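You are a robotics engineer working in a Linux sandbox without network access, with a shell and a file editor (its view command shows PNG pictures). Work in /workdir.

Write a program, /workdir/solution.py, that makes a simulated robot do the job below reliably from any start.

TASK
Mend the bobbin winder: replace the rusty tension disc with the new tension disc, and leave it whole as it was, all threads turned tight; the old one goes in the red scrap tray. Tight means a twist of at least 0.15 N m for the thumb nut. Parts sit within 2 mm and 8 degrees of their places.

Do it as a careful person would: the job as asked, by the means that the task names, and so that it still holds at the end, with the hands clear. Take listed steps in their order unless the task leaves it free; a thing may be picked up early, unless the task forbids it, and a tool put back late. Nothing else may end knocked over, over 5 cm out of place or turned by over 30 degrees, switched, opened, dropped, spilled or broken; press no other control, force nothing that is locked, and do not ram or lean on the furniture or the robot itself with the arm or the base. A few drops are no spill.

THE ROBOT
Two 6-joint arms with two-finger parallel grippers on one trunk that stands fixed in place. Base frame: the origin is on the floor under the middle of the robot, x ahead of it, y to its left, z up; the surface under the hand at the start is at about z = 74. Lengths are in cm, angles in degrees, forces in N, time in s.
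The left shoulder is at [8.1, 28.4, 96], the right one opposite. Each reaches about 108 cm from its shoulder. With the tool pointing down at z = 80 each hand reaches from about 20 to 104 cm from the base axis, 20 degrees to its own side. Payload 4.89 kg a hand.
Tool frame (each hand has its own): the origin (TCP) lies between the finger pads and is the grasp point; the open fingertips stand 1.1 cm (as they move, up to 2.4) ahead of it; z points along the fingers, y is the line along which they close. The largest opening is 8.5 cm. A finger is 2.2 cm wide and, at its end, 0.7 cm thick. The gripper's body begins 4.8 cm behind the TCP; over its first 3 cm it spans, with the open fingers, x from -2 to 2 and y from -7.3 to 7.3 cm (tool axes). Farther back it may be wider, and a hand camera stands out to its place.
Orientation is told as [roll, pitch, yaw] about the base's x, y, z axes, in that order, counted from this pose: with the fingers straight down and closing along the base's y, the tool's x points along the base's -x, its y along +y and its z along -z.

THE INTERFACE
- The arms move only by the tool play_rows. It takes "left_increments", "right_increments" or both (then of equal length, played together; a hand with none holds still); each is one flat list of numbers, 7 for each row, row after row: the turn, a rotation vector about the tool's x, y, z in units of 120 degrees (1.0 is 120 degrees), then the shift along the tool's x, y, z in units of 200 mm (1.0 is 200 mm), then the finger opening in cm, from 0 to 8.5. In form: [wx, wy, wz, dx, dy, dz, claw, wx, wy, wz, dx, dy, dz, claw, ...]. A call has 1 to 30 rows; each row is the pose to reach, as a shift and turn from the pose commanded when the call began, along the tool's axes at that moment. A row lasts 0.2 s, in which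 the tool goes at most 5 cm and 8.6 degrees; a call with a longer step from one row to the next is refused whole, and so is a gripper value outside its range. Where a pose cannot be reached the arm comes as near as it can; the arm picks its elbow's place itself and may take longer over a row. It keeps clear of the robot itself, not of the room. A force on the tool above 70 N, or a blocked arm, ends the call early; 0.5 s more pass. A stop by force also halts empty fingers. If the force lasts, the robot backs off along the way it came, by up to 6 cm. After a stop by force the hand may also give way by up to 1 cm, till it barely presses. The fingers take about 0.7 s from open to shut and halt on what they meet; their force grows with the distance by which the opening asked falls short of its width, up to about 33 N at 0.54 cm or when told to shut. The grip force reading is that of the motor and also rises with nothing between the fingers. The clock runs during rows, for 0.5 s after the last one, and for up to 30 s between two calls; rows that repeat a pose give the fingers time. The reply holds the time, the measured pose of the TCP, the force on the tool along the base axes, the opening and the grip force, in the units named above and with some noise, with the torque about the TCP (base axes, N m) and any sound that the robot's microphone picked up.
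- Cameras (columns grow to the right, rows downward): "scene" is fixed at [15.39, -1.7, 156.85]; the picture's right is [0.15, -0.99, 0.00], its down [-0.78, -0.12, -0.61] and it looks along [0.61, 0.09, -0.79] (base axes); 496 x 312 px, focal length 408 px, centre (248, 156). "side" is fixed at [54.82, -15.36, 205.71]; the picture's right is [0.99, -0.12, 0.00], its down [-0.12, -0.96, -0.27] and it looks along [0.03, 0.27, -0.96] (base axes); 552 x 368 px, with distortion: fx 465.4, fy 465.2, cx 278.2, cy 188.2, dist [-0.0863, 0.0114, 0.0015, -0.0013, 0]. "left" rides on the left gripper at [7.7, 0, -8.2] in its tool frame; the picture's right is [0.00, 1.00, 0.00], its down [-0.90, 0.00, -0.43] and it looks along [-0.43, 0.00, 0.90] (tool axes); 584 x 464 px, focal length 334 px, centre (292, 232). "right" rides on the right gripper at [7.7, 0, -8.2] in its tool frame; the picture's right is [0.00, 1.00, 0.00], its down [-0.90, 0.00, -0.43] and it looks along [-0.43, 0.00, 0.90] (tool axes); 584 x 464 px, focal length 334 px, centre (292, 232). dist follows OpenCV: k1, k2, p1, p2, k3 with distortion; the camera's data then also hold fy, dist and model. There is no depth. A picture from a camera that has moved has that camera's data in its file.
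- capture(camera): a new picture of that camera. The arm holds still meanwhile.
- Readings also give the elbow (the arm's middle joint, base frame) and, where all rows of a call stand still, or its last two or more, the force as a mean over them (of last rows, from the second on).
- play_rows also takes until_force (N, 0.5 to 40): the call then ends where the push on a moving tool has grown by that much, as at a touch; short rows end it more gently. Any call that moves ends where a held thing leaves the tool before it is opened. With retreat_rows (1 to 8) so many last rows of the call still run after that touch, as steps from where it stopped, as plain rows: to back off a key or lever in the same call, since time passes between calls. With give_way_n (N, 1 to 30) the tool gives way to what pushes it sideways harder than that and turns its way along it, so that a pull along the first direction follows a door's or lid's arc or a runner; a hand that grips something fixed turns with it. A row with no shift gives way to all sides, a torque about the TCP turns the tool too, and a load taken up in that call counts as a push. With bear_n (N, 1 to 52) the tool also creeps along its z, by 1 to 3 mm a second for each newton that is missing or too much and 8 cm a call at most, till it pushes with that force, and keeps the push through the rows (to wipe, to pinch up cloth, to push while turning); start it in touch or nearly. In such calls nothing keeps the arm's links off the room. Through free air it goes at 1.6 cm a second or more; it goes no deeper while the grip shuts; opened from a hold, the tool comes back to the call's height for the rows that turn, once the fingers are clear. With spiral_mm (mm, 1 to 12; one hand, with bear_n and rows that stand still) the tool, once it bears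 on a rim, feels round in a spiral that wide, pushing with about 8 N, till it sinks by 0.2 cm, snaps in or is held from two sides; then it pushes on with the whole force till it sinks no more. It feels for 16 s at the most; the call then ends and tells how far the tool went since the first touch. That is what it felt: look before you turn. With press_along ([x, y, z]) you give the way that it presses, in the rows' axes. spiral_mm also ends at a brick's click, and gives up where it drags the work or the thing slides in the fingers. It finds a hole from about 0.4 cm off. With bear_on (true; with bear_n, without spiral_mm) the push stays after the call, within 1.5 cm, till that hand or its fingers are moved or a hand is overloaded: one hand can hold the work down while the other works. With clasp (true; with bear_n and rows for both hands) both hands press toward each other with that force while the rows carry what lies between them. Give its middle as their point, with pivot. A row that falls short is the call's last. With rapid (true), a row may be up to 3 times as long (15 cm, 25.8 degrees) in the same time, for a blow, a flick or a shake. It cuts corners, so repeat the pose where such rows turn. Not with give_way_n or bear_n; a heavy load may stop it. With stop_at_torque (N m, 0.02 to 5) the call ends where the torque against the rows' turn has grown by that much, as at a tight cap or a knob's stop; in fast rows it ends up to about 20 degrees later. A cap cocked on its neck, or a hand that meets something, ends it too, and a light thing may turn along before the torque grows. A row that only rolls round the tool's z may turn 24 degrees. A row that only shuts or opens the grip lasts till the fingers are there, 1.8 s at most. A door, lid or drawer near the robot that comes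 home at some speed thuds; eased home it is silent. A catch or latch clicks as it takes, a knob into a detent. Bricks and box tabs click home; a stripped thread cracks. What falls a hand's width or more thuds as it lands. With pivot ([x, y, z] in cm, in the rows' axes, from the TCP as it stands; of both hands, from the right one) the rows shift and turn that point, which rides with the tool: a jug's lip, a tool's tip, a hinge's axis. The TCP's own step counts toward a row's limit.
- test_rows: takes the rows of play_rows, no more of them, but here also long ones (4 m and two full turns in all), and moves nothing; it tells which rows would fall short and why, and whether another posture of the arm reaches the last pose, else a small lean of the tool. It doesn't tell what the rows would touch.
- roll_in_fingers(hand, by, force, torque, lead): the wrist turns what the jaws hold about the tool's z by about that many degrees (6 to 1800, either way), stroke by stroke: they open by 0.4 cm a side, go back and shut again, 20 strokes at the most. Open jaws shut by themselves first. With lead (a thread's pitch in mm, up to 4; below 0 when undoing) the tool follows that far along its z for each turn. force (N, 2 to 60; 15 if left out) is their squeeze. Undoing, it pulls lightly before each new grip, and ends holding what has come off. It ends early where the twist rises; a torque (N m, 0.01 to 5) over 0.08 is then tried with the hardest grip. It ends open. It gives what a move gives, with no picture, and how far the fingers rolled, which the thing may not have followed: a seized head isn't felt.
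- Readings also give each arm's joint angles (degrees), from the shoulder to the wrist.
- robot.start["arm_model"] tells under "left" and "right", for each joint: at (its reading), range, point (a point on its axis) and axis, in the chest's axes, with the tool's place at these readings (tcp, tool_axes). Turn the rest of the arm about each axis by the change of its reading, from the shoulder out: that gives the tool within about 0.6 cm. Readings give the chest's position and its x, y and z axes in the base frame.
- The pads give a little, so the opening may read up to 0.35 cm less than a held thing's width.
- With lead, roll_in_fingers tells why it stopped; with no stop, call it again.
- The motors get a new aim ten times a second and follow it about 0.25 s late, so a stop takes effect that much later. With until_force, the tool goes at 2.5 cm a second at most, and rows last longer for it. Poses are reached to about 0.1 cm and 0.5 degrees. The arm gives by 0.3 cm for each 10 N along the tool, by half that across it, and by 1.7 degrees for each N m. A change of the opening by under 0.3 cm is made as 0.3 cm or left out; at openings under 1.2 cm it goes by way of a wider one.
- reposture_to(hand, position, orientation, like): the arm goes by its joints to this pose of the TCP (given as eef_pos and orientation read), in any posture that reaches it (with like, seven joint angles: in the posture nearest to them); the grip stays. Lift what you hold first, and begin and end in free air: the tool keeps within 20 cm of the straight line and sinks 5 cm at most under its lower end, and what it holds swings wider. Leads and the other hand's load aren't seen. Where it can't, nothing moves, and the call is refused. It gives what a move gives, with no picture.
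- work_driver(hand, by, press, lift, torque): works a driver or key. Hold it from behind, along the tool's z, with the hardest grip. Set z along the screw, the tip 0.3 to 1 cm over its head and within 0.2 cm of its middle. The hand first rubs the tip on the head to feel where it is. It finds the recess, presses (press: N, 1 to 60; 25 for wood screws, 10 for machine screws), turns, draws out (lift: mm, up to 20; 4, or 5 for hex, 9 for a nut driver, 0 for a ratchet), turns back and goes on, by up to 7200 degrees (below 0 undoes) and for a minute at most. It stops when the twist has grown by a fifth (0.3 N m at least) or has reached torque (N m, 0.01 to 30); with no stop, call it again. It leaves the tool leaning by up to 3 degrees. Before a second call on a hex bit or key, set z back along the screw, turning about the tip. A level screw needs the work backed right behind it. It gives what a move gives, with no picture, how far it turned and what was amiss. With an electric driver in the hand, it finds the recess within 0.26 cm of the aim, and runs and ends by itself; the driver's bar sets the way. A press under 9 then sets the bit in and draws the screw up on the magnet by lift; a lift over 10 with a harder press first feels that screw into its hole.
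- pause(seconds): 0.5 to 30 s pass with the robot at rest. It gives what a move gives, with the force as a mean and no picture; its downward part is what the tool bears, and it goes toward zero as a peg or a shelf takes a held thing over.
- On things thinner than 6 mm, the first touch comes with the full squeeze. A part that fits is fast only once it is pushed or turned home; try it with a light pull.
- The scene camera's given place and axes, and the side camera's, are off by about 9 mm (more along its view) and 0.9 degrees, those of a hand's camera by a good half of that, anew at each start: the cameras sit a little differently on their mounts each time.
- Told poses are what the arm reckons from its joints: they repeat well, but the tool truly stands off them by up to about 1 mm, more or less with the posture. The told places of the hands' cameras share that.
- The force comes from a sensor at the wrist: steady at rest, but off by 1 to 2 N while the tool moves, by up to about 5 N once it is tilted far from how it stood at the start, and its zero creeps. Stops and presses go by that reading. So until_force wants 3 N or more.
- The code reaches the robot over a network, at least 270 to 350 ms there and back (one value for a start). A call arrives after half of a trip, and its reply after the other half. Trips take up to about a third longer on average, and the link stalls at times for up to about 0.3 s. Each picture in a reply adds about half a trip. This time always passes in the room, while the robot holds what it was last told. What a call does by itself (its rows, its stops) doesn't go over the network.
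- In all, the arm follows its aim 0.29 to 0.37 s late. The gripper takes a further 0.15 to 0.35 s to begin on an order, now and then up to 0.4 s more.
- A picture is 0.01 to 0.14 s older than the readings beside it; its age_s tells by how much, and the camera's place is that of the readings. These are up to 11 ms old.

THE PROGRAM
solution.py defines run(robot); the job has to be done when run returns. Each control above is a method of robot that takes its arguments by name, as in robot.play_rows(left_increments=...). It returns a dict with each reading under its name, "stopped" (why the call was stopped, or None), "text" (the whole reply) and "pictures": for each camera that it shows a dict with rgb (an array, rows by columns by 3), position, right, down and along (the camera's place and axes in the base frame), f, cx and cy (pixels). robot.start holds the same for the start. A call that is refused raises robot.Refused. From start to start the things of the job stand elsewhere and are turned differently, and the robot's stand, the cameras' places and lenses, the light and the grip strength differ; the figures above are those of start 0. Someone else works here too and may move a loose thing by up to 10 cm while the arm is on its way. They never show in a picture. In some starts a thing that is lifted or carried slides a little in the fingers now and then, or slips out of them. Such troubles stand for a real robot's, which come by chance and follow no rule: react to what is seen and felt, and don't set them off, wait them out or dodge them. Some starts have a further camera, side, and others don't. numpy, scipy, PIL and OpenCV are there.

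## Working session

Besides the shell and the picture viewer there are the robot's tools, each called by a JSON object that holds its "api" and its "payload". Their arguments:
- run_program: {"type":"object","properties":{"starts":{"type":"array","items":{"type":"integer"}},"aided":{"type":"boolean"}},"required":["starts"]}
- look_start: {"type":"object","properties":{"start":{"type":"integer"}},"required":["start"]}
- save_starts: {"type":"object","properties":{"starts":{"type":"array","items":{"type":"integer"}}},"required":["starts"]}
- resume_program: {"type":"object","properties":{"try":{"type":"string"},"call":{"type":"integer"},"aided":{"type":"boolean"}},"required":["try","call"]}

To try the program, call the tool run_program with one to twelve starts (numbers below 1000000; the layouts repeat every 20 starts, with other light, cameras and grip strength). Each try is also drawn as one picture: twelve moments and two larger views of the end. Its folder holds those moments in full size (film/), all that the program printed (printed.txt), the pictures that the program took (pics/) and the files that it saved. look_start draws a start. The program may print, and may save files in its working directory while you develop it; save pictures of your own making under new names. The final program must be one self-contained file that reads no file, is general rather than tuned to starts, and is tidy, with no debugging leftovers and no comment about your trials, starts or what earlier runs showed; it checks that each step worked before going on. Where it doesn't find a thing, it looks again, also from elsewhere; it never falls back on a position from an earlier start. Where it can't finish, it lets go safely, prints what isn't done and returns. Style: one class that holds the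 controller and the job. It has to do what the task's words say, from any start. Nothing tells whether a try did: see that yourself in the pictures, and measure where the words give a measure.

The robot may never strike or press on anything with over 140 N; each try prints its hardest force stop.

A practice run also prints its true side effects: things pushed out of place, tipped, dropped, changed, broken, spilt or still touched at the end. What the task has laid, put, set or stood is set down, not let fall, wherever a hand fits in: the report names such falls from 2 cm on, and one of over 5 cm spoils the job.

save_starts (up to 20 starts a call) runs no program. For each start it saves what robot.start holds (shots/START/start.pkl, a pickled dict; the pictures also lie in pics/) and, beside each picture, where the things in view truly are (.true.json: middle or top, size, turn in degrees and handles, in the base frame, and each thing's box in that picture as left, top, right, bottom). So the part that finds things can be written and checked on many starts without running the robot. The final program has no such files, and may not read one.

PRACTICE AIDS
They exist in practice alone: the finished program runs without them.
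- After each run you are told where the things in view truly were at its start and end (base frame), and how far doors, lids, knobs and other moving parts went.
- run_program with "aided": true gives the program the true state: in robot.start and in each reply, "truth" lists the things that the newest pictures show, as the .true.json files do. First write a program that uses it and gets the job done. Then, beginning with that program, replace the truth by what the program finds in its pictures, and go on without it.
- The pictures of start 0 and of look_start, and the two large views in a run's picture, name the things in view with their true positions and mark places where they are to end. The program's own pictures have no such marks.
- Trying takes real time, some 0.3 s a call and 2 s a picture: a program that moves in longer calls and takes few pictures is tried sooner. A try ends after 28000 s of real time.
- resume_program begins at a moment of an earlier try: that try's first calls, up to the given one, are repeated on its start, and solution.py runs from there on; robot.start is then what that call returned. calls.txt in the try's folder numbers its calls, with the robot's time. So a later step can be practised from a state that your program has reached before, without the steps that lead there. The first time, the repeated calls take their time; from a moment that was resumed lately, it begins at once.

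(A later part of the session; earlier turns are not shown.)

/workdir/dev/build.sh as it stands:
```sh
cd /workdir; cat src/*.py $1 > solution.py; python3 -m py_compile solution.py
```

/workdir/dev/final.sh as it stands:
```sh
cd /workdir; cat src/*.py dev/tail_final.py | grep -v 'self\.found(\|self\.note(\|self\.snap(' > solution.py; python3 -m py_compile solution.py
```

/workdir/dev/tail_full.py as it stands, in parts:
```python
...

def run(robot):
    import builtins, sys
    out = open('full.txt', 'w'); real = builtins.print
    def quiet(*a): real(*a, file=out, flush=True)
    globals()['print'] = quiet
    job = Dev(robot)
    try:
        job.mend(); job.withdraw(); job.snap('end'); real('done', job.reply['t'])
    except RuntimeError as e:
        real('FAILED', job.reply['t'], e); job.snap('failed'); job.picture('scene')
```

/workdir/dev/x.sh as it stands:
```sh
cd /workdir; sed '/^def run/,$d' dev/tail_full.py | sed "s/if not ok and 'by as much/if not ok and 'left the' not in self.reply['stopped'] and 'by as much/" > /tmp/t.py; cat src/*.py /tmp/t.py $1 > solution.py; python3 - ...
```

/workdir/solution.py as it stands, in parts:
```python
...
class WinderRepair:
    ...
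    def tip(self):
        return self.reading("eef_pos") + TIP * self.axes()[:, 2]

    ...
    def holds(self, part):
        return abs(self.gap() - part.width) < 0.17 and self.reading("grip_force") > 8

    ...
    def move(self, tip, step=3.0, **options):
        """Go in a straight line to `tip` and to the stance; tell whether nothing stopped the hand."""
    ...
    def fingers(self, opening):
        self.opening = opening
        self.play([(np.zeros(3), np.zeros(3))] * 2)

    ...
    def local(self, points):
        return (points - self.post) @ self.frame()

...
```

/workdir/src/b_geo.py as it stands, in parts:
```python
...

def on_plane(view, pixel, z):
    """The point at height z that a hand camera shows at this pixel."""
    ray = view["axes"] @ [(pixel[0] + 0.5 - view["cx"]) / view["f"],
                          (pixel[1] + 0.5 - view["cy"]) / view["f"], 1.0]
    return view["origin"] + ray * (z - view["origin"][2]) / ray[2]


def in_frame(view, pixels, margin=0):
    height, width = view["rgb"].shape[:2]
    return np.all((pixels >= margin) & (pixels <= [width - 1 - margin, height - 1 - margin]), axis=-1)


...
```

{"api": "run_program", "payload": {"starts": [120,122,123,125,127,129,130,131,132,135,138,139]}}

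```text
start 120: the program ran to its end; ended at 1160 s after 441 calls; force stops 0; side effects: none; picture: runs/039_start120/film.png
truly, at the start (base frame, cm): tension disc middle [48.6, 5.4, 75.9], turned -135.0 degrees; tension disc middle [73.4, 11.2, 82.0], turned -135.0 degrees; brass washer middle [73.4, 11.2, 82.8], turned -135.0 degrees; tension spring middle [73.4, 11.2, 83.7], turned -135.0 degrees; thumb nut middle [73.4, 11.2, 85.1], turned -135.0 degrees; rusty tension disc middle [73.4, 11.2, 81.7], turned -135.0 degrees; red scrap tray top [54.0, -3.3, 74.4], turned -29.0 degrees; scrap tray middle [54.0, -3.3, 75.2], turned -119.0 degrees; winder leaflet middle [78.3, -7.8, 87.3], turned -134.0 degrees
truly, at the end (base frame, cm):

start 122: the program ran to its end; ended at 1209 s after 452 calls; force stops 0; side effects: none; picture: runs/039_start122/film.png
truly, at the start (base frame, cm): tension disc middle [38.2, -20.5, 75.9], turned 180.0 degrees; tension disc middle [59.8, -34.0, 82.0], turned 180.0 degrees; brass washer middle [59.8, -34.0, 82.8], turned 180.0 degrees; tension spring middle [59.8, -34.0, 83.7], turned 180.0 degrees; thumb nut middle [59.8, -34.0, 85.1], turned 180.0 degrees; rusty tension disc middle [59.8, -34.0, 81.7], turned 180.0 degrees; red scrap tray top [33.3, -37.9, 74.4], turned -79.0 degrees; winder leaflet middle [58.5, -60.7, 87.3], turned 176.0 degrees; scrap tray middle [33.3, -37.9, 75.2], turned -169.0 degrees
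truly, at the end (base frame, cm): tension disc middle [59.8, -34.0, 81.7], turned -180.0 degrees; tension disc middle [59.8, -34.0, 82.0], turned -180.0 degrees; brass washer middle [59.8, -34.0, 82.8], turned 180.0 degrees; tension spring middle [59.8, -33.9, 83.7], turned -180.0 degrees; thumb nut middle [59.8, -34.0, 85.1], turned 91.0 degrees; rusty tension disc middle [33.2, -38.0, 74.6], turned 180.0 degrees; red scrap tray top [33.3, -37.9, 74.4], turned -79.0 degrees; winder leaflet middle [58.5, -60.7, 87.3], turned 176.0 degrees; scrap tray middle [33.3, -37.9, 75.2], turned -169.0 degrees

start 123: the program ran to its end; ended at 1250 s after 468 calls; force stops 0; side effects: none; picture: runs/039_start123/film.png
truly, at the start (base frame, cm): tension disc middle [41.5, 5.4, 75.9], turned -135.0 degrees; tension disc middle [66.3, 11.2, 82.0], turned -135.0 degrees; brass washer middle [66.3, 11.2, 82.8], turned -135.0 degrees; tension spring middle [66.3, 11.2, 83.7], turned -135.0 degrees; thumb nut middle [66.3, 11.2, 85.1], turned -135.0 degrees; rusty tension disc middle [66.3, 11.2, 81.7], turned -135.0 degrees; red scrap tray top [52.4, -7.4, 74.4], turned -56.0 degrees; scrap tray middle [52.4, -7.4, 75.2], turned -146.0 degrees; winder leaflet middle [78.7, -9.4, 87.3], turned -142.0 degrees
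truly, at the end (base frame, cm):

start 125: the program ran to its end; ended at 1153 s after 429 calls; force stops 0; side effects: none; picture: runs/039_start125/film.png
truly, at the start (base frame, cm): tension disc middle [52.1, 9.0, 75.9], turned -135.0 degrees; tension disc middle [76.9, 14.7, 82.0], turned -135.0 degrees; brass washer middle [76.9, 14.7, 82.8], turned -135.0 degrees; tension spring middle [76.9, 14.7, 83.7], turned -135.0 degrees; thumb nut middle [76.9, 14.7, 85.1], turned -135.0 degrees; rusty tension disc middle [76.9, 14.7, 81.7], turned -135.0 degrees; red scrap tray top [56.8, -0.4, 74.4], turned -29.0 degrees; scrap tray middle [56.8, -0.4, 75.2], turned -119.0 degrees
truly, at the end (base frame, cm): tension disc middle [76.9, 14.7, 81.7], turned -135.0 degrees; tension disc middle [76.9, 14.7, 82.0], turned -134.0 degrees; brass washer middle [77.0, 14.7, 82.8], turned -135.0 degrees; tension spring middle [77.0, 14.7, 83.7], turned -136.0 degrees; thumb nut middle [76.9, 14.7, 85.1], turned 135.0 degrees; rusty tension disc middle [56.7, -0.7, 74.6], turned -135.0 degrees; red scrap tray top [56.8, -0.4, 74.4], turned -29.0 degrees; winder leaflet middle [95.2, 7.2, 87.3], turned -130.0 degrees; scrap tray middle [56.8, -0.4, 75.2], turned -119.0 degrees

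start 127: the program ran to its end; ended at 1171 s after 457 calls; force stops 0; side effects: none; picture: runs/039_start127/film.png
truly, at the start (base frame, cm): tension disc middle [45.0, 1.9, 75.9], turned -135.0 degrees; tension disc middle [69.9, 7.6, 82.0], turned -135.0 degrees; brass washer middle [69.9, 7.6, 82.8], turned -135.0 degrees; tension spring middle [69.9, 7.6, 83.7], turned -135.0 degrees; thumb nut middle [69.9, 7.6, 85.1], turned -135.0 degrees; rusty tension disc middle [69.9, 7.6, 81.7], turned -135.0 degrees; red scrap tray top [49.7, -8.8, 74.4], turned -56.0 degrees; winder leaflet middle [75.0, -12.9, 87.3], turned -133.0 degrees; scrap tray middle [49.7, -8.8, 75.2], turned -146.0 degrees
truly, at the end (base frame, cm): tension disc middle [69.8, 7.6, 81.7], turned -135.0 degrees; tension disc middle [69.8, 7.7, 82.0], turned -135.0 degrees; felt washer middle [69.8, 7.6, 82.4], turned -135.0 degrees; brass washer middle [69.9, 7.6, 82.8], turned -135.0 degrees; tension spring middle [69.8, 7.6, 83.7], turned -135.0 degrees; thumb nut middle [69.9, 7.6, 85.1], turned 143.0 degrees; rusty tension disc middle [49.4, -9.0, 74.6], turned -136.0 degrees; red scrap tray top [49.7, -8.8, 74.4], turned -56.0 degrees; winder leaflet middle [75.0, -12.9, 87.3], turned -133.0 degrees; scrap tray middle [49.7, -8.8, 75.2], turned -146.0 degrees

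start 129: the program ran to its end; ended at 1160 s after 443 calls; force stops 0; side effects: none; picture: runs/039_start129/film.png
truly, at the start (base frame, cm): tension disc middle [45.0, 9.0, 75.9], turned -135.0 degrees; tension disc middle [69.9, 14.7, 82.0], turned -135.0 degrees; brass washer middle [69.9, 14.7, 82.8], turned -135.0 degrees; tension spring middle [69.9, 14.7, 83.7], turned -135.0 degrees; thumb nut middle [69.9, 14.7, 85.1], turned -135.0 degrees; rusty tension disc middle [69.9, 14.7, 81.7], turned -135.0 degrees; red scrap tray top [52.2, -4.4, 74.4], turned -65.0 degrees; scrap tray middle [52.2, -4.4, 75.2], turned -155.0 degrees; winder leaflet middle [88.7, -0.9, 87.3], turned -119.0 degrees
truly, at the end (base frame, cm): tension disc middle [69.9, 14.7, 81.7], turned -135.0 degrees; tension disc middle [69.9, 14.7, 82.0], turned -135.0 degrees; brass washer middle [69.8, 14.7, 82.8], turned -135.0 degrees; tension spring middle [69.8, 14.7, 83.7], turned -135.0 degrees; thumb nut middle [69.9, 14.7, 85.1], turned 143.0 degrees; rusty tension disc middle [52.0, -4.5, 74.6], turned -135.0 degrees; red scrap tray top [52.2, -4.4, 74.4], turned -65.0 degrees; winder leaflet middle [88.7, -0.9, 87.3], turned -119.0 degrees; scrap tray middle [52.2, -4.4, 75.2], turned -155.0 degrees

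start 130: the program ran to its end; ended at 1171 s after 445 calls; force stops 0; side effects: none; picture: runs/039_start130/film.png
truly, at the start (base frame, cm): tension disc middle [55.6, 12.5, 75.9], turned -135.0 degrees; tension disc middle [80.5, 18.2, 82.0], turned -135.0 degrees; felt washer middle [80.5, 18.2, 82.4], turned -135.0 degrees; brass washer middle [80.5, 18.2, 82.8], turned -135.0 degrees; tension spring middle [80.5, 18.2, 83.7], turned -135.0 degrees; thumb nut middle [80.5, 18.2, 85.1], turned -135.0 degrees; rusty tension disc middle [80.5, 18.2, 81.7], turned -135.0 degrees; red scrap tray top [64.6, -0.3, 74.4], turned -33.0 degrees; scrap tray middle [64.6, -0.3, 75.2], turned -123.0 degrees
truly, at the end (base frame, cm):

start 131: the program ran to its end; ended at 1219 s after 457 calls; force stops 0; side effects: none; picture: runs/039_start131/film.png
truly, at the start (base frame, cm): tension disc middle [45.0, 1.9, 75.9], turned -135.0 degrees; tension disc middle [69.9, 7.7, 82.0], turned -135.0 degrees; brass washer middle [69.9, 7.7, 82.8], turned -135.0 degrees; tension spring middle [69.9, 7.7, 83.7], turned -135.0 degrees; thumb nut middle [69.9, 7.7, 85.1], turned -135.0 degrees; rusty tension disc middle [69.9, 7.7, 81.7], turned -135.0 degrees; red scrap tray top [58.3, -16.8, 74.4], turned -29.0 degrees; scrap tray middle [58.3, -16.8, 75.2], turned -119.0 degrees; winder leaflet middle [88.0, -2.1, 87.3], turned -129.0 degrees
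truly, at the end (base frame, cm): tension disc middle [69.8, 7.6, 81.7], turned -135.0 degrees; tension disc middle [69.9, 7.7, 82.0], turned -123.0 degrees; brass washer middle [69.9, 7.7, 82.8], turned -135.0 degrees; tension spring middle [69.9, 7.7, 83.7], turned -137.0 degrees; thumb nut middle [69.9, 7.7, 85.1], turned 131.0 degrees; rusty tension disc middle [58.2, -16.9, 74.6], turned -136.0 degrees; red scrap tray top [58.3, -16.8, 74.4], turned -29.0 degrees; winder leaflet middle [88.0, -2.1, 87.3], turned -129.0 degrees; scrap tray middle [58.3, -16.8, 75.2], turned -119.0 degrees

start 132: the program ran to its end; ended at 1222 s after 452 calls; force stops 0; side effects: none; picture: runs/039_start132/film.png
truly, at the start (base frame, cm): tension disc middle [48.2, -25.5, 75.9], turned 180.0 degrees; tension disc middle [69.8, -39.0, 82.0], turned 180.0 degrees; brass washer middle [69.8, -39.0, 82.8], turned 180.0 degrees; tension spring middle [69.8, -39.0, 83.7], turned 180.0 degrees; thumb nut middle [69.8, -39.0, 85.1], turned 180.0 degrees; rusty tension disc middle [69.8, -39.0, 81.7], turned 180.0 degrees; red scrap tray top [46.6, -36.8, 74.4], turned -106.0 degrees; winder leaflet middle [62.8, -64.5, 87.3], turned 161.0 degrees; scrap tray middle [46.6, -36.8, 75.2], turned 164.0 degrees
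truly, at the end (base frame, cm):

start 135: the program ran to its end; ended at 1197 s after 438 calls; force stops 0; side effects: none; picture: runs/039_start135/film.png
truly, at the start (base frame, cm): tension disc middle [45.0, 1.9, 75.9], turned -135.0 degrees; tension disc middle [69.9, 7.7, 82.0], turned -135.0 degrees; felt washer middle [69.9, 7.7, 82.4], turned -135.0 degrees; brass washer middle [69.9, 7.7, 82.8], turned -135.0 degrees; tension spring middle [69.9, 7.7, 83.7], turned -135.0 degrees; thumb nut middle [69.9, 7.7, 85.1], turned -135.0 degrees; rusty tension disc middle [69.9, 7.7, 81.7], turned -135.0 degrees; red scrap tray top [59.7, -12.9, 74.4], turned -16.0 degrees; scrap tray middle [59.7, -12.9, 75.2], turned -106.0 degrees; winder leaflet middle [89.6, 0.4, 87.3], turned -135.0 degrees
truly, at the end (base frame, cm):

start 138: the program ran to its end; ended at 1120 s after 401 calls; force stops 0; side effects: none; picture: runs/039_start138/film.png
truly, at the start (base frame, cm): tension disc middle [55.6, 12.5, 75.9], turned -135.0 degrees; tension disc middle [80.5, 18.2, 82.0], turned -135.0 degrees; felt washer middle [80.5, 18.2, 82.4], turned -135.0 degrees; brass washer middle [80.5, 18.2, 82.8], turned -135.0 degrees; tension spring middle [80.5, 18.2, 83.7], turned -135.0 degrees; thumb nut middle [80.5, 18.2, 85.1], turned -135.0 degrees; rusty tension disc middle [80.5, 18.2, 81.7], turned -135.0 degrees; red scrap tray top [62.4, 3.4, 74.4], turned -35.0 degrees; scrap tray middle [62.4, 3.4, 75.2], turned -125.0 degrees
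truly, at the end (base frame, cm): tension disc middle [80.5, 18.2, 81.7], turned -135.0 degrees; tension disc middle [80.5, 18.2, 82.0], turned -133.0 degrees; brass washer middle [80.5, 18.3, 82.8], turned -134.0 degrees; tension spring middle [80.5, 18.2, 83.7], turned -144.0 degrees; thumb nut middle [80.5, 18.2, 85.1], turned 131.0 degrees; rusty tension disc middle [62.3, 3.3, 74.6], turned -135.0 degrees; red scrap tray top [62.5, 3.4, 74.4], turned -35.0 degrees; scrap tray middle [62.5, 3.4, 75.2], turned -125.0 degrees; winder leaflet middle [96.5, -0.1, 87.3], turned -141.0 degrees

start 139: the program ran to its end; ended at 1143 s after 403 calls; force stops 0; side effects: none; picture: runs/039_start139/film.png
truly, at the start (base frame, cm): tension disc middle [48.2, -25.5, 75.9], turned 180.0 degrees; tension disc middle [69.8, -39.0, 82.0], turned -180.0 degrees; brass washer middle [69.8, -39.0, 82.8], turned -180.0 degrees; thumb nut middle [69.8, -39.0, 85.1], turned -180.0 degrees; red scrap tray top [46.8, -42.0, 74.4], turned -99.0 degrees; winder leaflet middle [67.7, -61.5, 87.3], turned 175.0 degrees; scrap tray middle [46.8, -42.0, 75.2], turned 171.0 degrees
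truly, at the end (base frame, cm): tension disc middle [69.8, -39.0, 81.7], turned 180.0 degrees; tension disc middle [69.8, -39.0, 82.0], turned 180.0 degrees; brass washer middle [69.8, -39.1, 82.8], turned 180.0 degrees; tension spring middle [69.7, -39.0, 83.7], turned -180.0 degrees; thumb nut middle [69.8, -39.0, 85.1], turned 103.0 degrees; rusty tension disc middle [46.7, -42.2, 74.6], turned 179.0 degrees; red scrap tray top [46.8, -42.0, 74.4], turned -99.0 degrees; winder leaflet middle [67.7, -61.5, 87.3], turned 175.0 degrees; scrap tray middle [46.8, -42.0, 75.2], turned 171.0 degrees
```

```bash
cd /workdir; cp solution.py dev/final_039.py; for d in runs/039_*; do echo $d $(wc -c < $d/printed.txt) $(ls $d/pics/*.png | wc -l) $(ls $d/pics/*.png | tail -2 | xargs -n1 basename); done; ls runs/039_start120 runs/039_start120/film
```

```text
runs/039_start120 0 39 425_left.png 453_left.png
runs/039_start122 0 39 442_right.png 471_right.png
runs/039_start123 0 40 452_left.png 482_left.png
runs/039_start125 0 39 409_left.png 445_left.png
runs/039_start127 0 39 431_left.png 460_left.png
runs/039_start129 0 39 421_left.png 451_left.png
runs/039_start130 0 39 419_left.png 455_left.png
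runs/039_start131 0 40 441_left.png 470_left.png
runs/039_start132 0 40 426_right.png 459_right.png
runs/039_start135 0 39 412_left.png 446_left.png
runs/039_start138 0 39 377_left.png 413_left.png
runs/039_start139 0 39 383_right.png 405_right.png
runs/039_start120:
calls.txt
film
film.png
pics
printed.txt
solution.py

runs/039_start120/film:
00_0s.png
01_24s.png
02_53s.png
03_78s.png
04_152s.png
05_291s.png
06_382s.png
07_474s.png
08_589s.png
09_730s.png
10_958s.png
11_1160s.png
```

View /workdir/runs/039_start120/film.png

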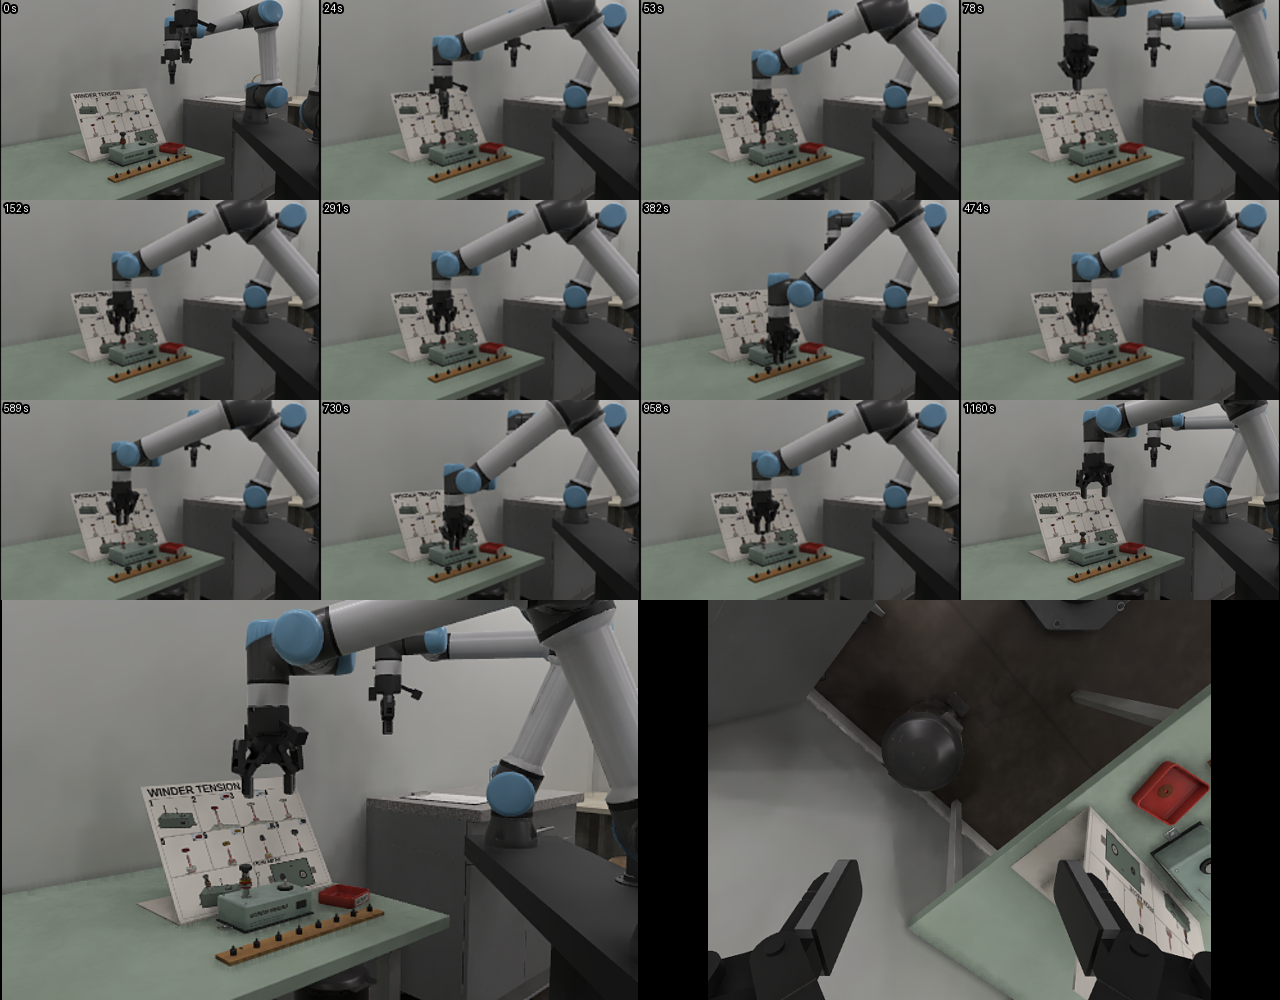

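```bash
cd /workdir && python3 - <<'EOF'
import cv2, numpy as np, glob
rows=[]
for s in (123,130,132,135):
    im=cv2.imread(f'runs/039_start{s}/film.png')[600:]
    last=cv2.imread(sorted(glob.glob(f'runs/039_start{s}/pics/*.png'))[-1])
    a=im[130:,100:560]; b=cv2.resize(im[:,700:1220],(351,270)); c=cv2.resize(last,(340,270))
    rows.append(np.hstack([a,b,c]))
cv2.imwrite('v/ends.png',np.vstack(rows))
EOF
```

```text
(no output)
```

View /workdir/v/ends.png

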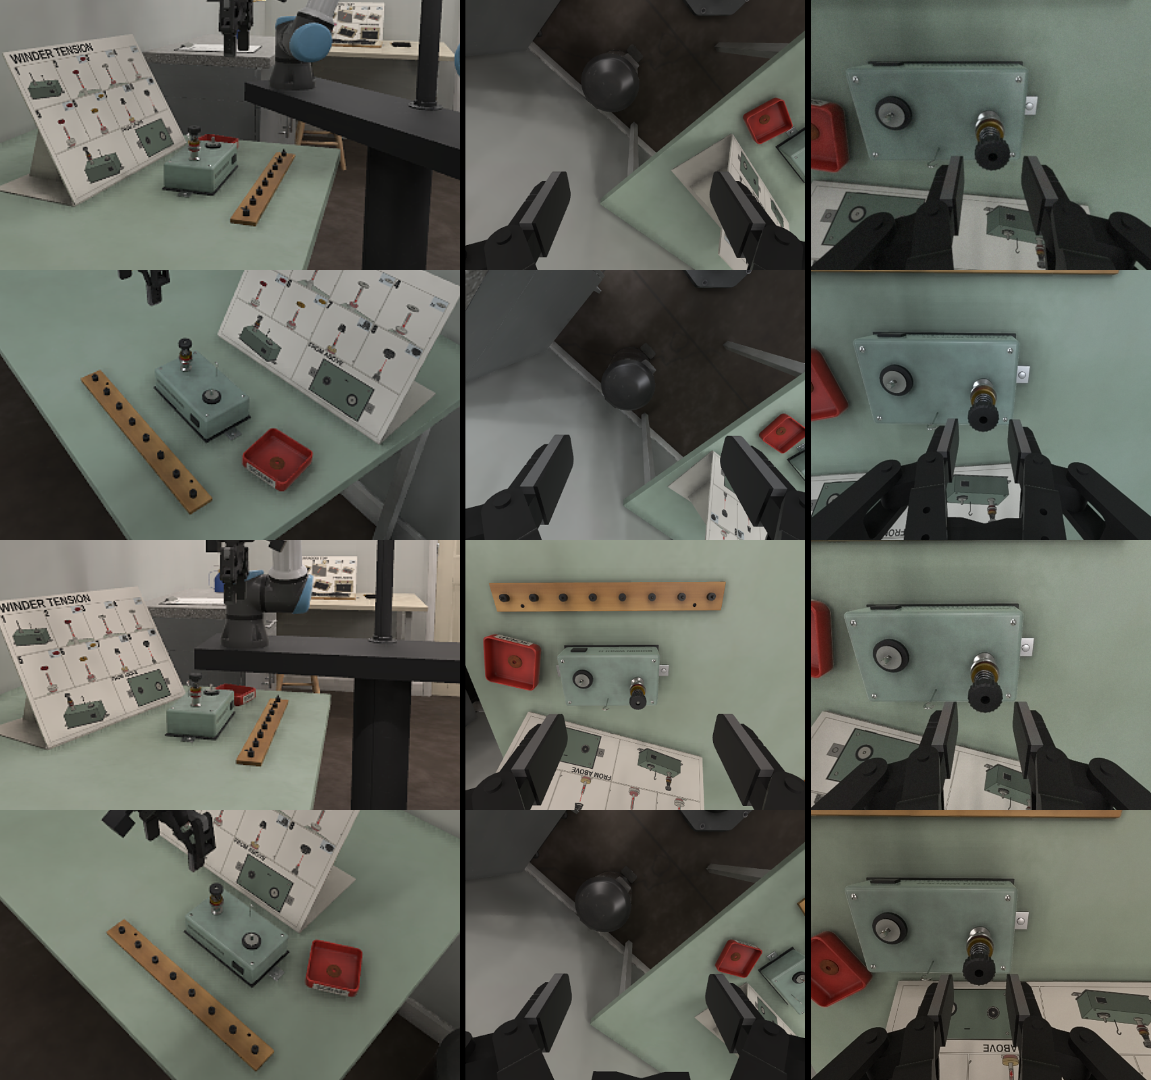

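```bash
cd /workdir && python3 - <<'EOF'
p='src/b_geo.py'; s=open(p).read()
a=s.index("def on_plane("); b=s.index("def in_frame(")
open('dev/lib.py','a').write("\n"+s[a:b])
s=s[:a]+s[b:]
open(p,'w').write(s)
t=open('dev/tail_full.py').read()
a=t.index("def run(robot)")
inj='''    carrying = None
    drops = 0
    def carry(self, part, bite, goal):
        self.carrying = part
        try: return super().carry(part, bite, goal)
        finally: self.carrying = None
    def put_in_tray(self, part):
        self.carrying = part
        try: return super().put_in_tray(part)
        finally: self.carrying = None
    def go(self, tip, step=3.0):
        if not hasattr(self, 'rng') and self.post is not None: self.rng = np.random.default_rng(int(abs(self.mount[0]) * 1e6) + SEED)
        part = self.carrying
        if part and self.holds(part) and self.drops < 5 and self.rng.random() < RATE * min(np.linalg.norm(tip - self.tip()), 12):
            self.drops += 1
            self.move(self.tip() + self.rng.random() * (tip - self.tip()), step)
            print('DROP', part.name, self.places[part], self.local(self.tip()).round(1))
            o = self.opening; self.fingers(part.width + 0.5); self.fingers(o)
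            return False
        return super().go(tip, step)

SEED, RATE = 1, 0.016

'''
open('dev/tail_slip.py','w').write(t[:a].rstrip()+"\n"+inj+t[a:])
EOF
sh dev/build.sh dev/tail_slip.py
```

```text
(no output)
```

{"api": "run_program", "payload": {"starts": [0,2,3,4,7,9,11,12,13,17,18,19], "aided": true}}

```text
start 0: the program ran to its end; ended at 1995 s after 814 calls; force stops 0; side effects: none; picture: runs/040_start0/film.png
truly, at the start (base frame, cm): tension disc middle [48.6, 5.5, 75.9], turned -135.0 degrees; tension disc middle [73.4, 11.2, 82.0], turned -135.0 degrees; brass washer middle [73.4, 11.2, 82.8], turned -135.0 degrees; tension spring middle [73.4, 11.2, 83.7], turned -135.0 degrees; thumb nut middle [73.4, 11.2, 85.1], turned -135.0 degrees; rusty tension disc middle [73.4, 11.2, 81.7], turned -135.0 degrees; red scrap tray top [54.0, -3.3, 74.4], turned -29.0 degrees; winder leaflet middle [78.3, -7.7, 87.3], turned -134.0 degrees; scrap tray middle [54.0, -3.3, 75.2], turned -119.0 degrees
truly, at the end (base frame, cm): 
done 1994.2

start 2: the program ran to its end; ended at 1579 s after 686 calls; force stops 0; side effects: none; picture: runs/040_start2/film.png
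truly, at the start (base frame, cm): tension disc middle [38.2, -20.5, 75.9], turned 180.0 degrees; tension disc middle [59.8, -34.0, 82.0], turned 180.0 degrees; brass washer middle [59.8, -34.0, 82.8], turned 180.0 degrees; tension spring middle [59.8, -34.0, 83.7], turned 180.0 degrees; thumb nut middle [59.8, -34.0, 85.1], turned 180.0 degrees; rusty tension disc middle [59.8, -34.0, 81.7], turned 180.0 degrees; red scrap tray top [33.3, -37.9, 74.4], turned -79.0 degrees; winder leaflet middle [58.5, -60.7, 87.3], turned 176.0 degrees; scrap tray middle [33.3, -37.9, 75.2], turned -169.0 degrees
truly, at the end (base frame, cm): tension disc middle [59.8, -34.0, 81.7], turned 180.0 degrees; tension disc middle [59.7, -34.0, 82.0], turned 166.0 degrees; brass washer middle [59.8, -34.0, 82.8], turned 180.0 degrees; tension spring middle [59.7, -34.0, 83.7], turned -179.0 degrees; thumb nut middle [59.8, -34.0, 85.1], turned 92.0 degrees; rusty tension disc middle [33.1, -38.0, 74.6], turned 179.0 degrees; red scrap tray top [33.3, -37.9, 74.4], turned -79.0 degrees; winder leaflet middle [58.5, -60.7, 87.3], turned 176.0 degrees; scrap tray middle [33.3, -37.9, 75.2], turned -169.0 degrees
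done 1578.9

start 3: the program ran to its end; ended at 1886 s after 820 calls; force stops 0; side effects: mend disc old was dropped, not set down; picture: runs/040_start3/film.png
truly, at the start (base frame, cm): tension disc middle [41.5, 5.4, 75.9], turned -135.0 degrees; tension disc middle [66.3, 11.2, 82.0], turned -135.0 degrees; felt washer middle [66.3, 11.2, 82.4], turned -135.0 degrees; brass washer middle [66.3, 11.2, 82.8], turned -135.0 degrees; tension spring middle [66.3, 11.2, 83.7], turned -135.0 degrees; thumb nut middle [66.3, 11.2, 85.1], turned -135.0 degrees; rusty tension disc middle [66.3, 11.2, 81.7], turned -135.0 degrees; red scrap tray top [52.4, -7.4, 74.4], turned -56.0 degrees; scrap tray middle [52.4, -7.4, 75.2], turned -146.0 degrees; winder leaflet middle [78.7, -9.4, 87.3], turned -142.0 degrees
truly, at the end (base frame, cm): tension disc middle [66.3, 11.1, 81.7], turned -135.0 degrees; tension disc middle [66.4, 11.1, 82.0], turned -137.0 degrees; brass washer middle [66.3, 11.2, 82.8], turned -109.0 degrees; tension spring middle [66.4, 11.1, 83.7], turned -136.0 degrees; thumb nut middle [66.3, 11.2, 85.1], turned 132.0 degrees; rusty tension disc middle [53.6, -5.4, 74.6], turned -130.0 degrees; red scrap tray top [52.5, -7.4, 74.4], turned -56.0 degrees; winder leaflet middle [78.7, -9.4, 87.3], turned -142.0 degrees; scrap tray middle [52.5, -7.4, 75.2], turned -146.0 degrees
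done 1885.4

start 4: the program ran to its end; ended at 2870 s after 1225 calls; force stops 0; side effects: none; picture: runs/040_start4/film.png
truly, at the start (base frame, cm): tension disc middle [45.0, 1.9, 75.9], turned -135.0 degrees; tension disc middle [69.9, 7.6, 82.0], turned -135.0 degrees; brass washer middle [69.9, 7.6, 82.8], turned -135.0 degrees; tension spring middle [69.9, 7.6, 83.7], turned -135.0 degrees; thumb nut middle [69.9, 7.6, 85.1], turned -135.0 degrees; rusty tension disc middle [69.9, 7.6, 81.7], turned -135.0 degrees; red scrap tray top [52.7, -9.9, 74.4], turned -39.0 degrees; scrap tray middle [52.7, -9.9, 75.2], turned -129.0 degrees
truly, at the end (base frame, cm): 
FAILED 2868.8 the new disc could not be picked up again

start 7: the program ran to its end; ended at 880 s after 401 calls; force stops 0; side effects: mend disc old on the floor; mend disc old was dropped, not set down; picture: runs/040_start7/film.png
truly, at the start (base frame, cm): tension disc middle [45.0, 1.9, 75.9], turned -135.0 degrees; tension disc middle [69.9, 7.6, 82.0], turned -135.0 degrees; felt washer middle [69.9, 7.6, 82.4], turned -135.0 degrees; brass washer middle [69.9, 7.6, 82.8], turned -135.0 degrees; tension spring middle [69.9, 7.6, 83.7], turned -135.0 degrees; thumb nut middle [69.9, 7.6, 85.1], turned -135.0 degrees; rusty tension disc middle [69.9, 7.6, 81.7], turned -135.0 degrees; red scrap tray top [49.7, -8.8, 74.4], turned -56.0 degrees; winder leaflet middle [75.0, -12.9, 87.3], turned -133.0 degrees; scrap tray middle [49.7, -8.8, 75.2], turned -146.0 degrees
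truly, at the end (base frame, cm): felt washer middle [69.8, 7.6, 81.4], turned -136.0 degrees; tension disc middle [45.0, 1.9, 75.9], turned -135.0 degrees; tension disc middle [51.8, 8.6, 75.8], turned -135.0 degrees; felt washer middle [55.3, 12.1, 75.9], turned -135.0 degrees; brass washer middle [58.6, 15.4, 75.9], turned -135.0 degrees; tension spring middle [61.9, 18.8, 76.4], turned -135.0 degrees; thumb nut middle [65.4, 22.3, 76.4], turned -133.0 degrees; rusty tension disc middle [5.0, -47.7, 0.1], turned 12.0 degrees; red scrap tray top [49.7, -8.8, 74.4], turned -56.0 degrees; scrap tray middle [49.7, -8.8, 75.2], turned -146.0 degrees; winder leaflet middle [75.0, -12.9, 87.3], turned -133.0 degrees
FAILED 873.9 the rusty disc has slipped away and was not found

start 9: the program ran to its end; ended at 1883 s after 773 calls; force stops 0; side effects: none; picture: runs/040_start9/film.png
truly, at the start (base frame, cm): tension disc middle [45.0, 9.0, 75.9], turned -135.0 degrees; tension disc middle [69.9, 14.7, 82.0], turned -135.0 degrees; brass washer middle [69.9, 14.7, 82.8], turned -135.0 degrees; tension spring middle [69.9, 14.7, 83.7], turned -135.0 degrees; thumb nut middle [69.9, 14.7, 85.1], turned -135.0 degrees; rusty tension disc middle [69.9, 14.7, 81.7], turned -135.0 degrees; red scrap tray top [52.2, -4.4, 74.4], turned -65.0 degrees; scrap tray middle [52.2, -4.4, 75.2], turned -155.0 degrees
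truly, at the end (base frame, cm): tension disc middle [69.8, 14.7, 81.7], turned -135.0 degrees; tension disc middle [69.8, 14.7, 82.0], turned -133.0 degrees; brass washer middle [69.8, 14.8, 82.8], turned -119.0 degrees; tension spring middle [69.8, 14.7, 83.7], turned -20.0 degrees; thumb nut middle [69.9, 14.7, 85.1], turned -70.0 degrees; rusty tension disc middle [52.0, -4.6, 74.6], turned -135.0 degrees; red scrap tray top [52.2, -4.4, 74.4], turned -65.0 degrees; winder leaflet middle [88.7, -0.9, 87.3], turned -119.0 degrees; scrap tray middle [52.2, -4.4, 75.2], turned -155.0 degrees
done 1882.4

start 11: the program ran to its end; ended at 2403 s after 1050 calls; force stops 0; side effects: none; picture: runs/040_start11/film.png
truly, at the start (base frame, cm): tension disc middle [45.0, 1.9, 75.9], turned -135.0 degrees; tension disc middle [69.9, 7.6, 82.0], turned -135.0 degrees; brass washer middle [69.9, 7.6, 82.8], turned -135.0 degrees; tension spring middle [69.9, 7.6, 83.7], turned -135.0 degrees; thumb nut middle [69.9, 7.6, 85.1], turned -135.0 degrees; rusty tension disc middle [69.9, 7.6, 81.7], turned -135.0 degrees; red scrap tray top [58.3, -16.8, 74.4], turned -29.0 degrees; scrap tray middle [58.3, -16.8, 75.2], turned -119.0 degrees
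truly, at the end (base frame, cm): tension disc middle [69.8, 7.6, 81.7], turned -135.0 degrees; tension disc middle [69.8, 7.7, 82.0], turned -121.0 degrees; brass washer middle [69.9, 7.6, 82.8], turned -143.0 degrees; tension spring middle [69.9, 7.6, 83.7], turned 120.0 degrees; thumb nut middle [69.9, 7.6, 85.1], turned 133.0 degrees; rusty tension disc middle [58.2, -16.9, 74.6], turned -121.0 degrees; red scrap tray top [58.3, -16.8, 74.4], turned -29.0 degrees; winder leaflet middle [88.0, -2.2, 87.3], turned -129.0 degrees; scrap tray middle [58.3, -16.8, 75.2], turned -119.0 degrees
done 2402.5

start 12: the program ran to its end; ended at 1969 s after 819 calls; force stops 0; side effects: none; picture: runs/040_start12/film.png
truly, at the start (base frame, cm): tension disc middle [48.2, -25.5, 75.9], turned 180.0 degrees; tension disc middle [69.8, -39.0, 82.0], turned 180.0 degrees; brass washer middle [69.8, -39.0, 82.8], turned 180.0 degrees; tension spring middle [69.8, -39.0, 83.7], turned 180.0 degrees; thumb nut middle [69.8, -39.0, 85.1], turned 180.0 degrees; rusty tension disc middle [69.8, -39.0, 81.7], turned 180.0 degrees; red scrap tray top [46.6, -36.8, 74.4], turned -106.0 degrees; winder leaflet middle [62.8, -64.5, 87.3], turned 161.0 degrees; scrap tray middle [46.6, -36.8, 75.2], turned 164.0 degrees
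truly, at the end (base frame, cm): tension disc middle [69.8, -39.0, 81.7], turned 179.0 degrees; tension disc middle [69.8, -39.0, 82.0], turned -177.0 degrees; brass washer middle [69.8, -39.0, 82.8], turned 61.0 degrees; tension spring middle [69.8, -39.0, 83.7], turned -165.0 degrees; thumb nut middle [69.8, -39.0, 85.1], turned 89.0 degrees; rusty tension disc middle [46.6, -36.9, 74.6], turned -180.0 degrees; red scrap tray top [46.6, -36.8, 74.4], turned -106.0 degrees; scrap tray middle [46.6, -36.8, 75.2], turned 164.0 degrees; winder leaflet middle [62.8, -64.5, 87.3], turned 161.0 degrees
done 1968.4

start 13: the program ran to its end; ended at 1502 s after 612 calls; force stops 0; side effects: mend disc old was dropped, not set down; picture: runs/040_start13/film.png
truly, at the start (base frame, cm): tension disc middle [48.6, 5.4, 75.9], turned -135.0 degrees; tension disc middle [73.4, 11.2, 82.0], turned -135.0 degrees; brass washer middle [73.4, 11.2, 82.8], turned -135.0 degrees; tension spring middle [73.4, 11.2, 83.7], turned -135.0 degrees; thumb nut middle [73.4, 11.2, 85.1], turned -135.0 degrees; rusty tension disc middle [73.4, 11.2, 81.7], turned -135.0 degrees; red scrap tray top [59.7, -6.9, 74.4], turned -26.0 degrees; scrap tray middle [59.7, -6.9, 75.2], turned -116.0 degrees; winder leaflet middle [83.0, -10.8, 87.3], turned -130.0 degrees
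truly, at the end (base frame, cm): tension disc middle [73.4, 11.2, 81.7], turned -135.0 degrees; tension disc middle [73.4, 11.2, 82.0], turned -43.0 degrees; brass washer middle [73.4, 11.2, 82.8], turned -122.0 degrees; tension spring middle [73.4, 11.2, 83.7], turned -117.0 degrees; thumb nut middle [73.4, 11.2, 85.1], turned 131.0 degrees; rusty tension disc middle [60.7, -5.5, 74.6], turned -59.0 degrees; red scrap tray top [59.7, -6.9, 74.4], turned -26.0 degrees; winder leaflet middle [83.0, -10.8, 87.3], turned -130.0 degrees; scrap tray middle [59.7, -6.9, 75.2], turned -116.0 degrees
done 1501.7

start 17: the program ran to its end; ended at 2427 s after 999 calls; force stops 0; side effects: none; picture: runs/040_start17/film.png
truly, at the start (base frame, cm): tension disc middle [45.0, 1.9, 75.9], turned -135.0 degrees; tension disc middle [69.9, 7.6, 82.0], turned -135.0 degrees; brass washer middle [69.9, 7.6, 82.8], turned -135.0 degrees; tension spring middle [69.9, 7.6, 83.7], turned -135.0 degrees; thumb nut middle [69.9, 7.6, 85.1], turned -135.0 degrees; rusty tension disc middle [69.9, 7.6, 81.7], turned -135.0 degrees; red scrap tray top [52.2, -11.1, 74.4], turned -47.0 degrees; scrap tray middle [52.2, -11.1, 75.2], turned -137.0 degrees; winder leaflet middle [85.8, -8.5, 87.3], turned -133.0 degrees
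truly, at the end (base frame, cm): 
done 2426.4

start 18: the program ran to its end; ended at 2512 s after 1062 calls; force stops 0; side effects: none; picture: runs/040_start18/film.png
truly, at the start (base frame, cm): tension disc middle [55.6, 12.5, 75.9], turned -135.0 degrees; tension disc middle [80.5, 18.2, 82.0], turned -135.0 degrees; brass washer middle [80.5, 18.2, 82.8], turned -135.0 degrees; tension spring middle [80.5, 18.2, 83.7], turned -135.0 degrees; thumb nut middle [80.5, 18.2, 85.1], turned -135.0 degrees; rusty tension disc middle [80.5, 18.2, 81.7], turned -135.0 degrees; red scrap tray top [62.4, 3.4, 74.4], turned -35.0 degrees; scrap tray middle [62.4, 3.4, 75.2], turned -125.0 degrees
truly, at the end (base frame, cm): tension disc middle [80.4, 18.2, 81.7], turned 0.0 degrees; tension disc middle [80.4, 18.2, 82.0], turned -120.0 degrees; brass washer middle [80.5, 18.2, 82.8], turned -135.0 degrees; tension spring middle [80.5, 18.2, 83.7], turned -135.0 degrees; thumb nut middle [80.5, 18.2, 85.1], turned 134.0 degrees; rusty tension disc middle [62.3, 3.2, 74.6], turned -134.0 degrees; red scrap tray top [62.4, 3.4, 74.4], turned -35.0 degrees; scrap tray middle [62.4, 3.4, 75.2], turned -125.0 degrees; winder leaflet middle [96.5, -0.1, 87.3], turned -141.0 degrees
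done 2511.8

start 19: the program ran to its end; ended at 2119 s after 857 calls; force stops 0; side effects: none; picture: runs/040_start19/film.png
truly, at the start (base frame, cm): tension disc middle [48.2, -25.5, 75.9], turned 180.0 degrees; tension disc middle [69.8, -39.0, 82.0], turned 180.0 degrees; brass washer middle [69.8, -39.0, 82.8], turned 180.0 degrees; tension spring middle [69.8, -39.0, 83.7], turned 180.0 degrees; thumb nut middle [69.8, -39.0, 85.1], turned 180.0 degrees; rusty tension disc middle [69.8, -39.0, 81.7], turned 180.0 degrees; red scrap tray top [46.8, -42.0, 74.4], turned -99.0 degrees; scrap tray middle [46.8, -42.0, 75.2], turned 171.0 degrees; winder leaflet middle [67.7, -61.5, 87.3], turned 175.0 degrees
truly, at the end (base frame, cm): tension disc middle [48.2, -25.5, 75.9], turned 180.0 degrees; tension disc middle [69.7, -39.0, 82.0], turned -180.0 degrees; brass washer middle [69.7, -39.0, 82.8], turned -180.0 degrees; tension spring middle [90.2, -31.1, 74.8], turned 10.0 degrees; thumb nut middle [77.1, -25.6, 76.4], turned 106.0 degrees; rusty tension disc middle [69.7, -39.0, 81.7], turned -180.0 degrees; red scrap tray top [46.8, -42.0, 74.4], turned -99.0 degrees; plastic bobbin middle [115.5, -52.0, 74.4], turned 172.0 degrees; winder leaflet middle [67.7, -61.5, 87.3], turned 175.0 degrees; bobbin case middle [115.5, -57.8, 74.7], turned -175.0 degrees; plastic bobbin middle [120.7, -52.0, 74.4], turned 176.0 degrees; bobbin case middle [121.1, -57.8, 74.7], turned 172.0 degrees; scrap tray middle [46.8, -42.0, 75.2], turned 171.0 degrees; hemming foot middle [115.5, -64.5, 75.2], turned -175.0 degrees
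FAILED 2117.4 the hand did not get to [ 88.5 -31.1  82.7]: None
```

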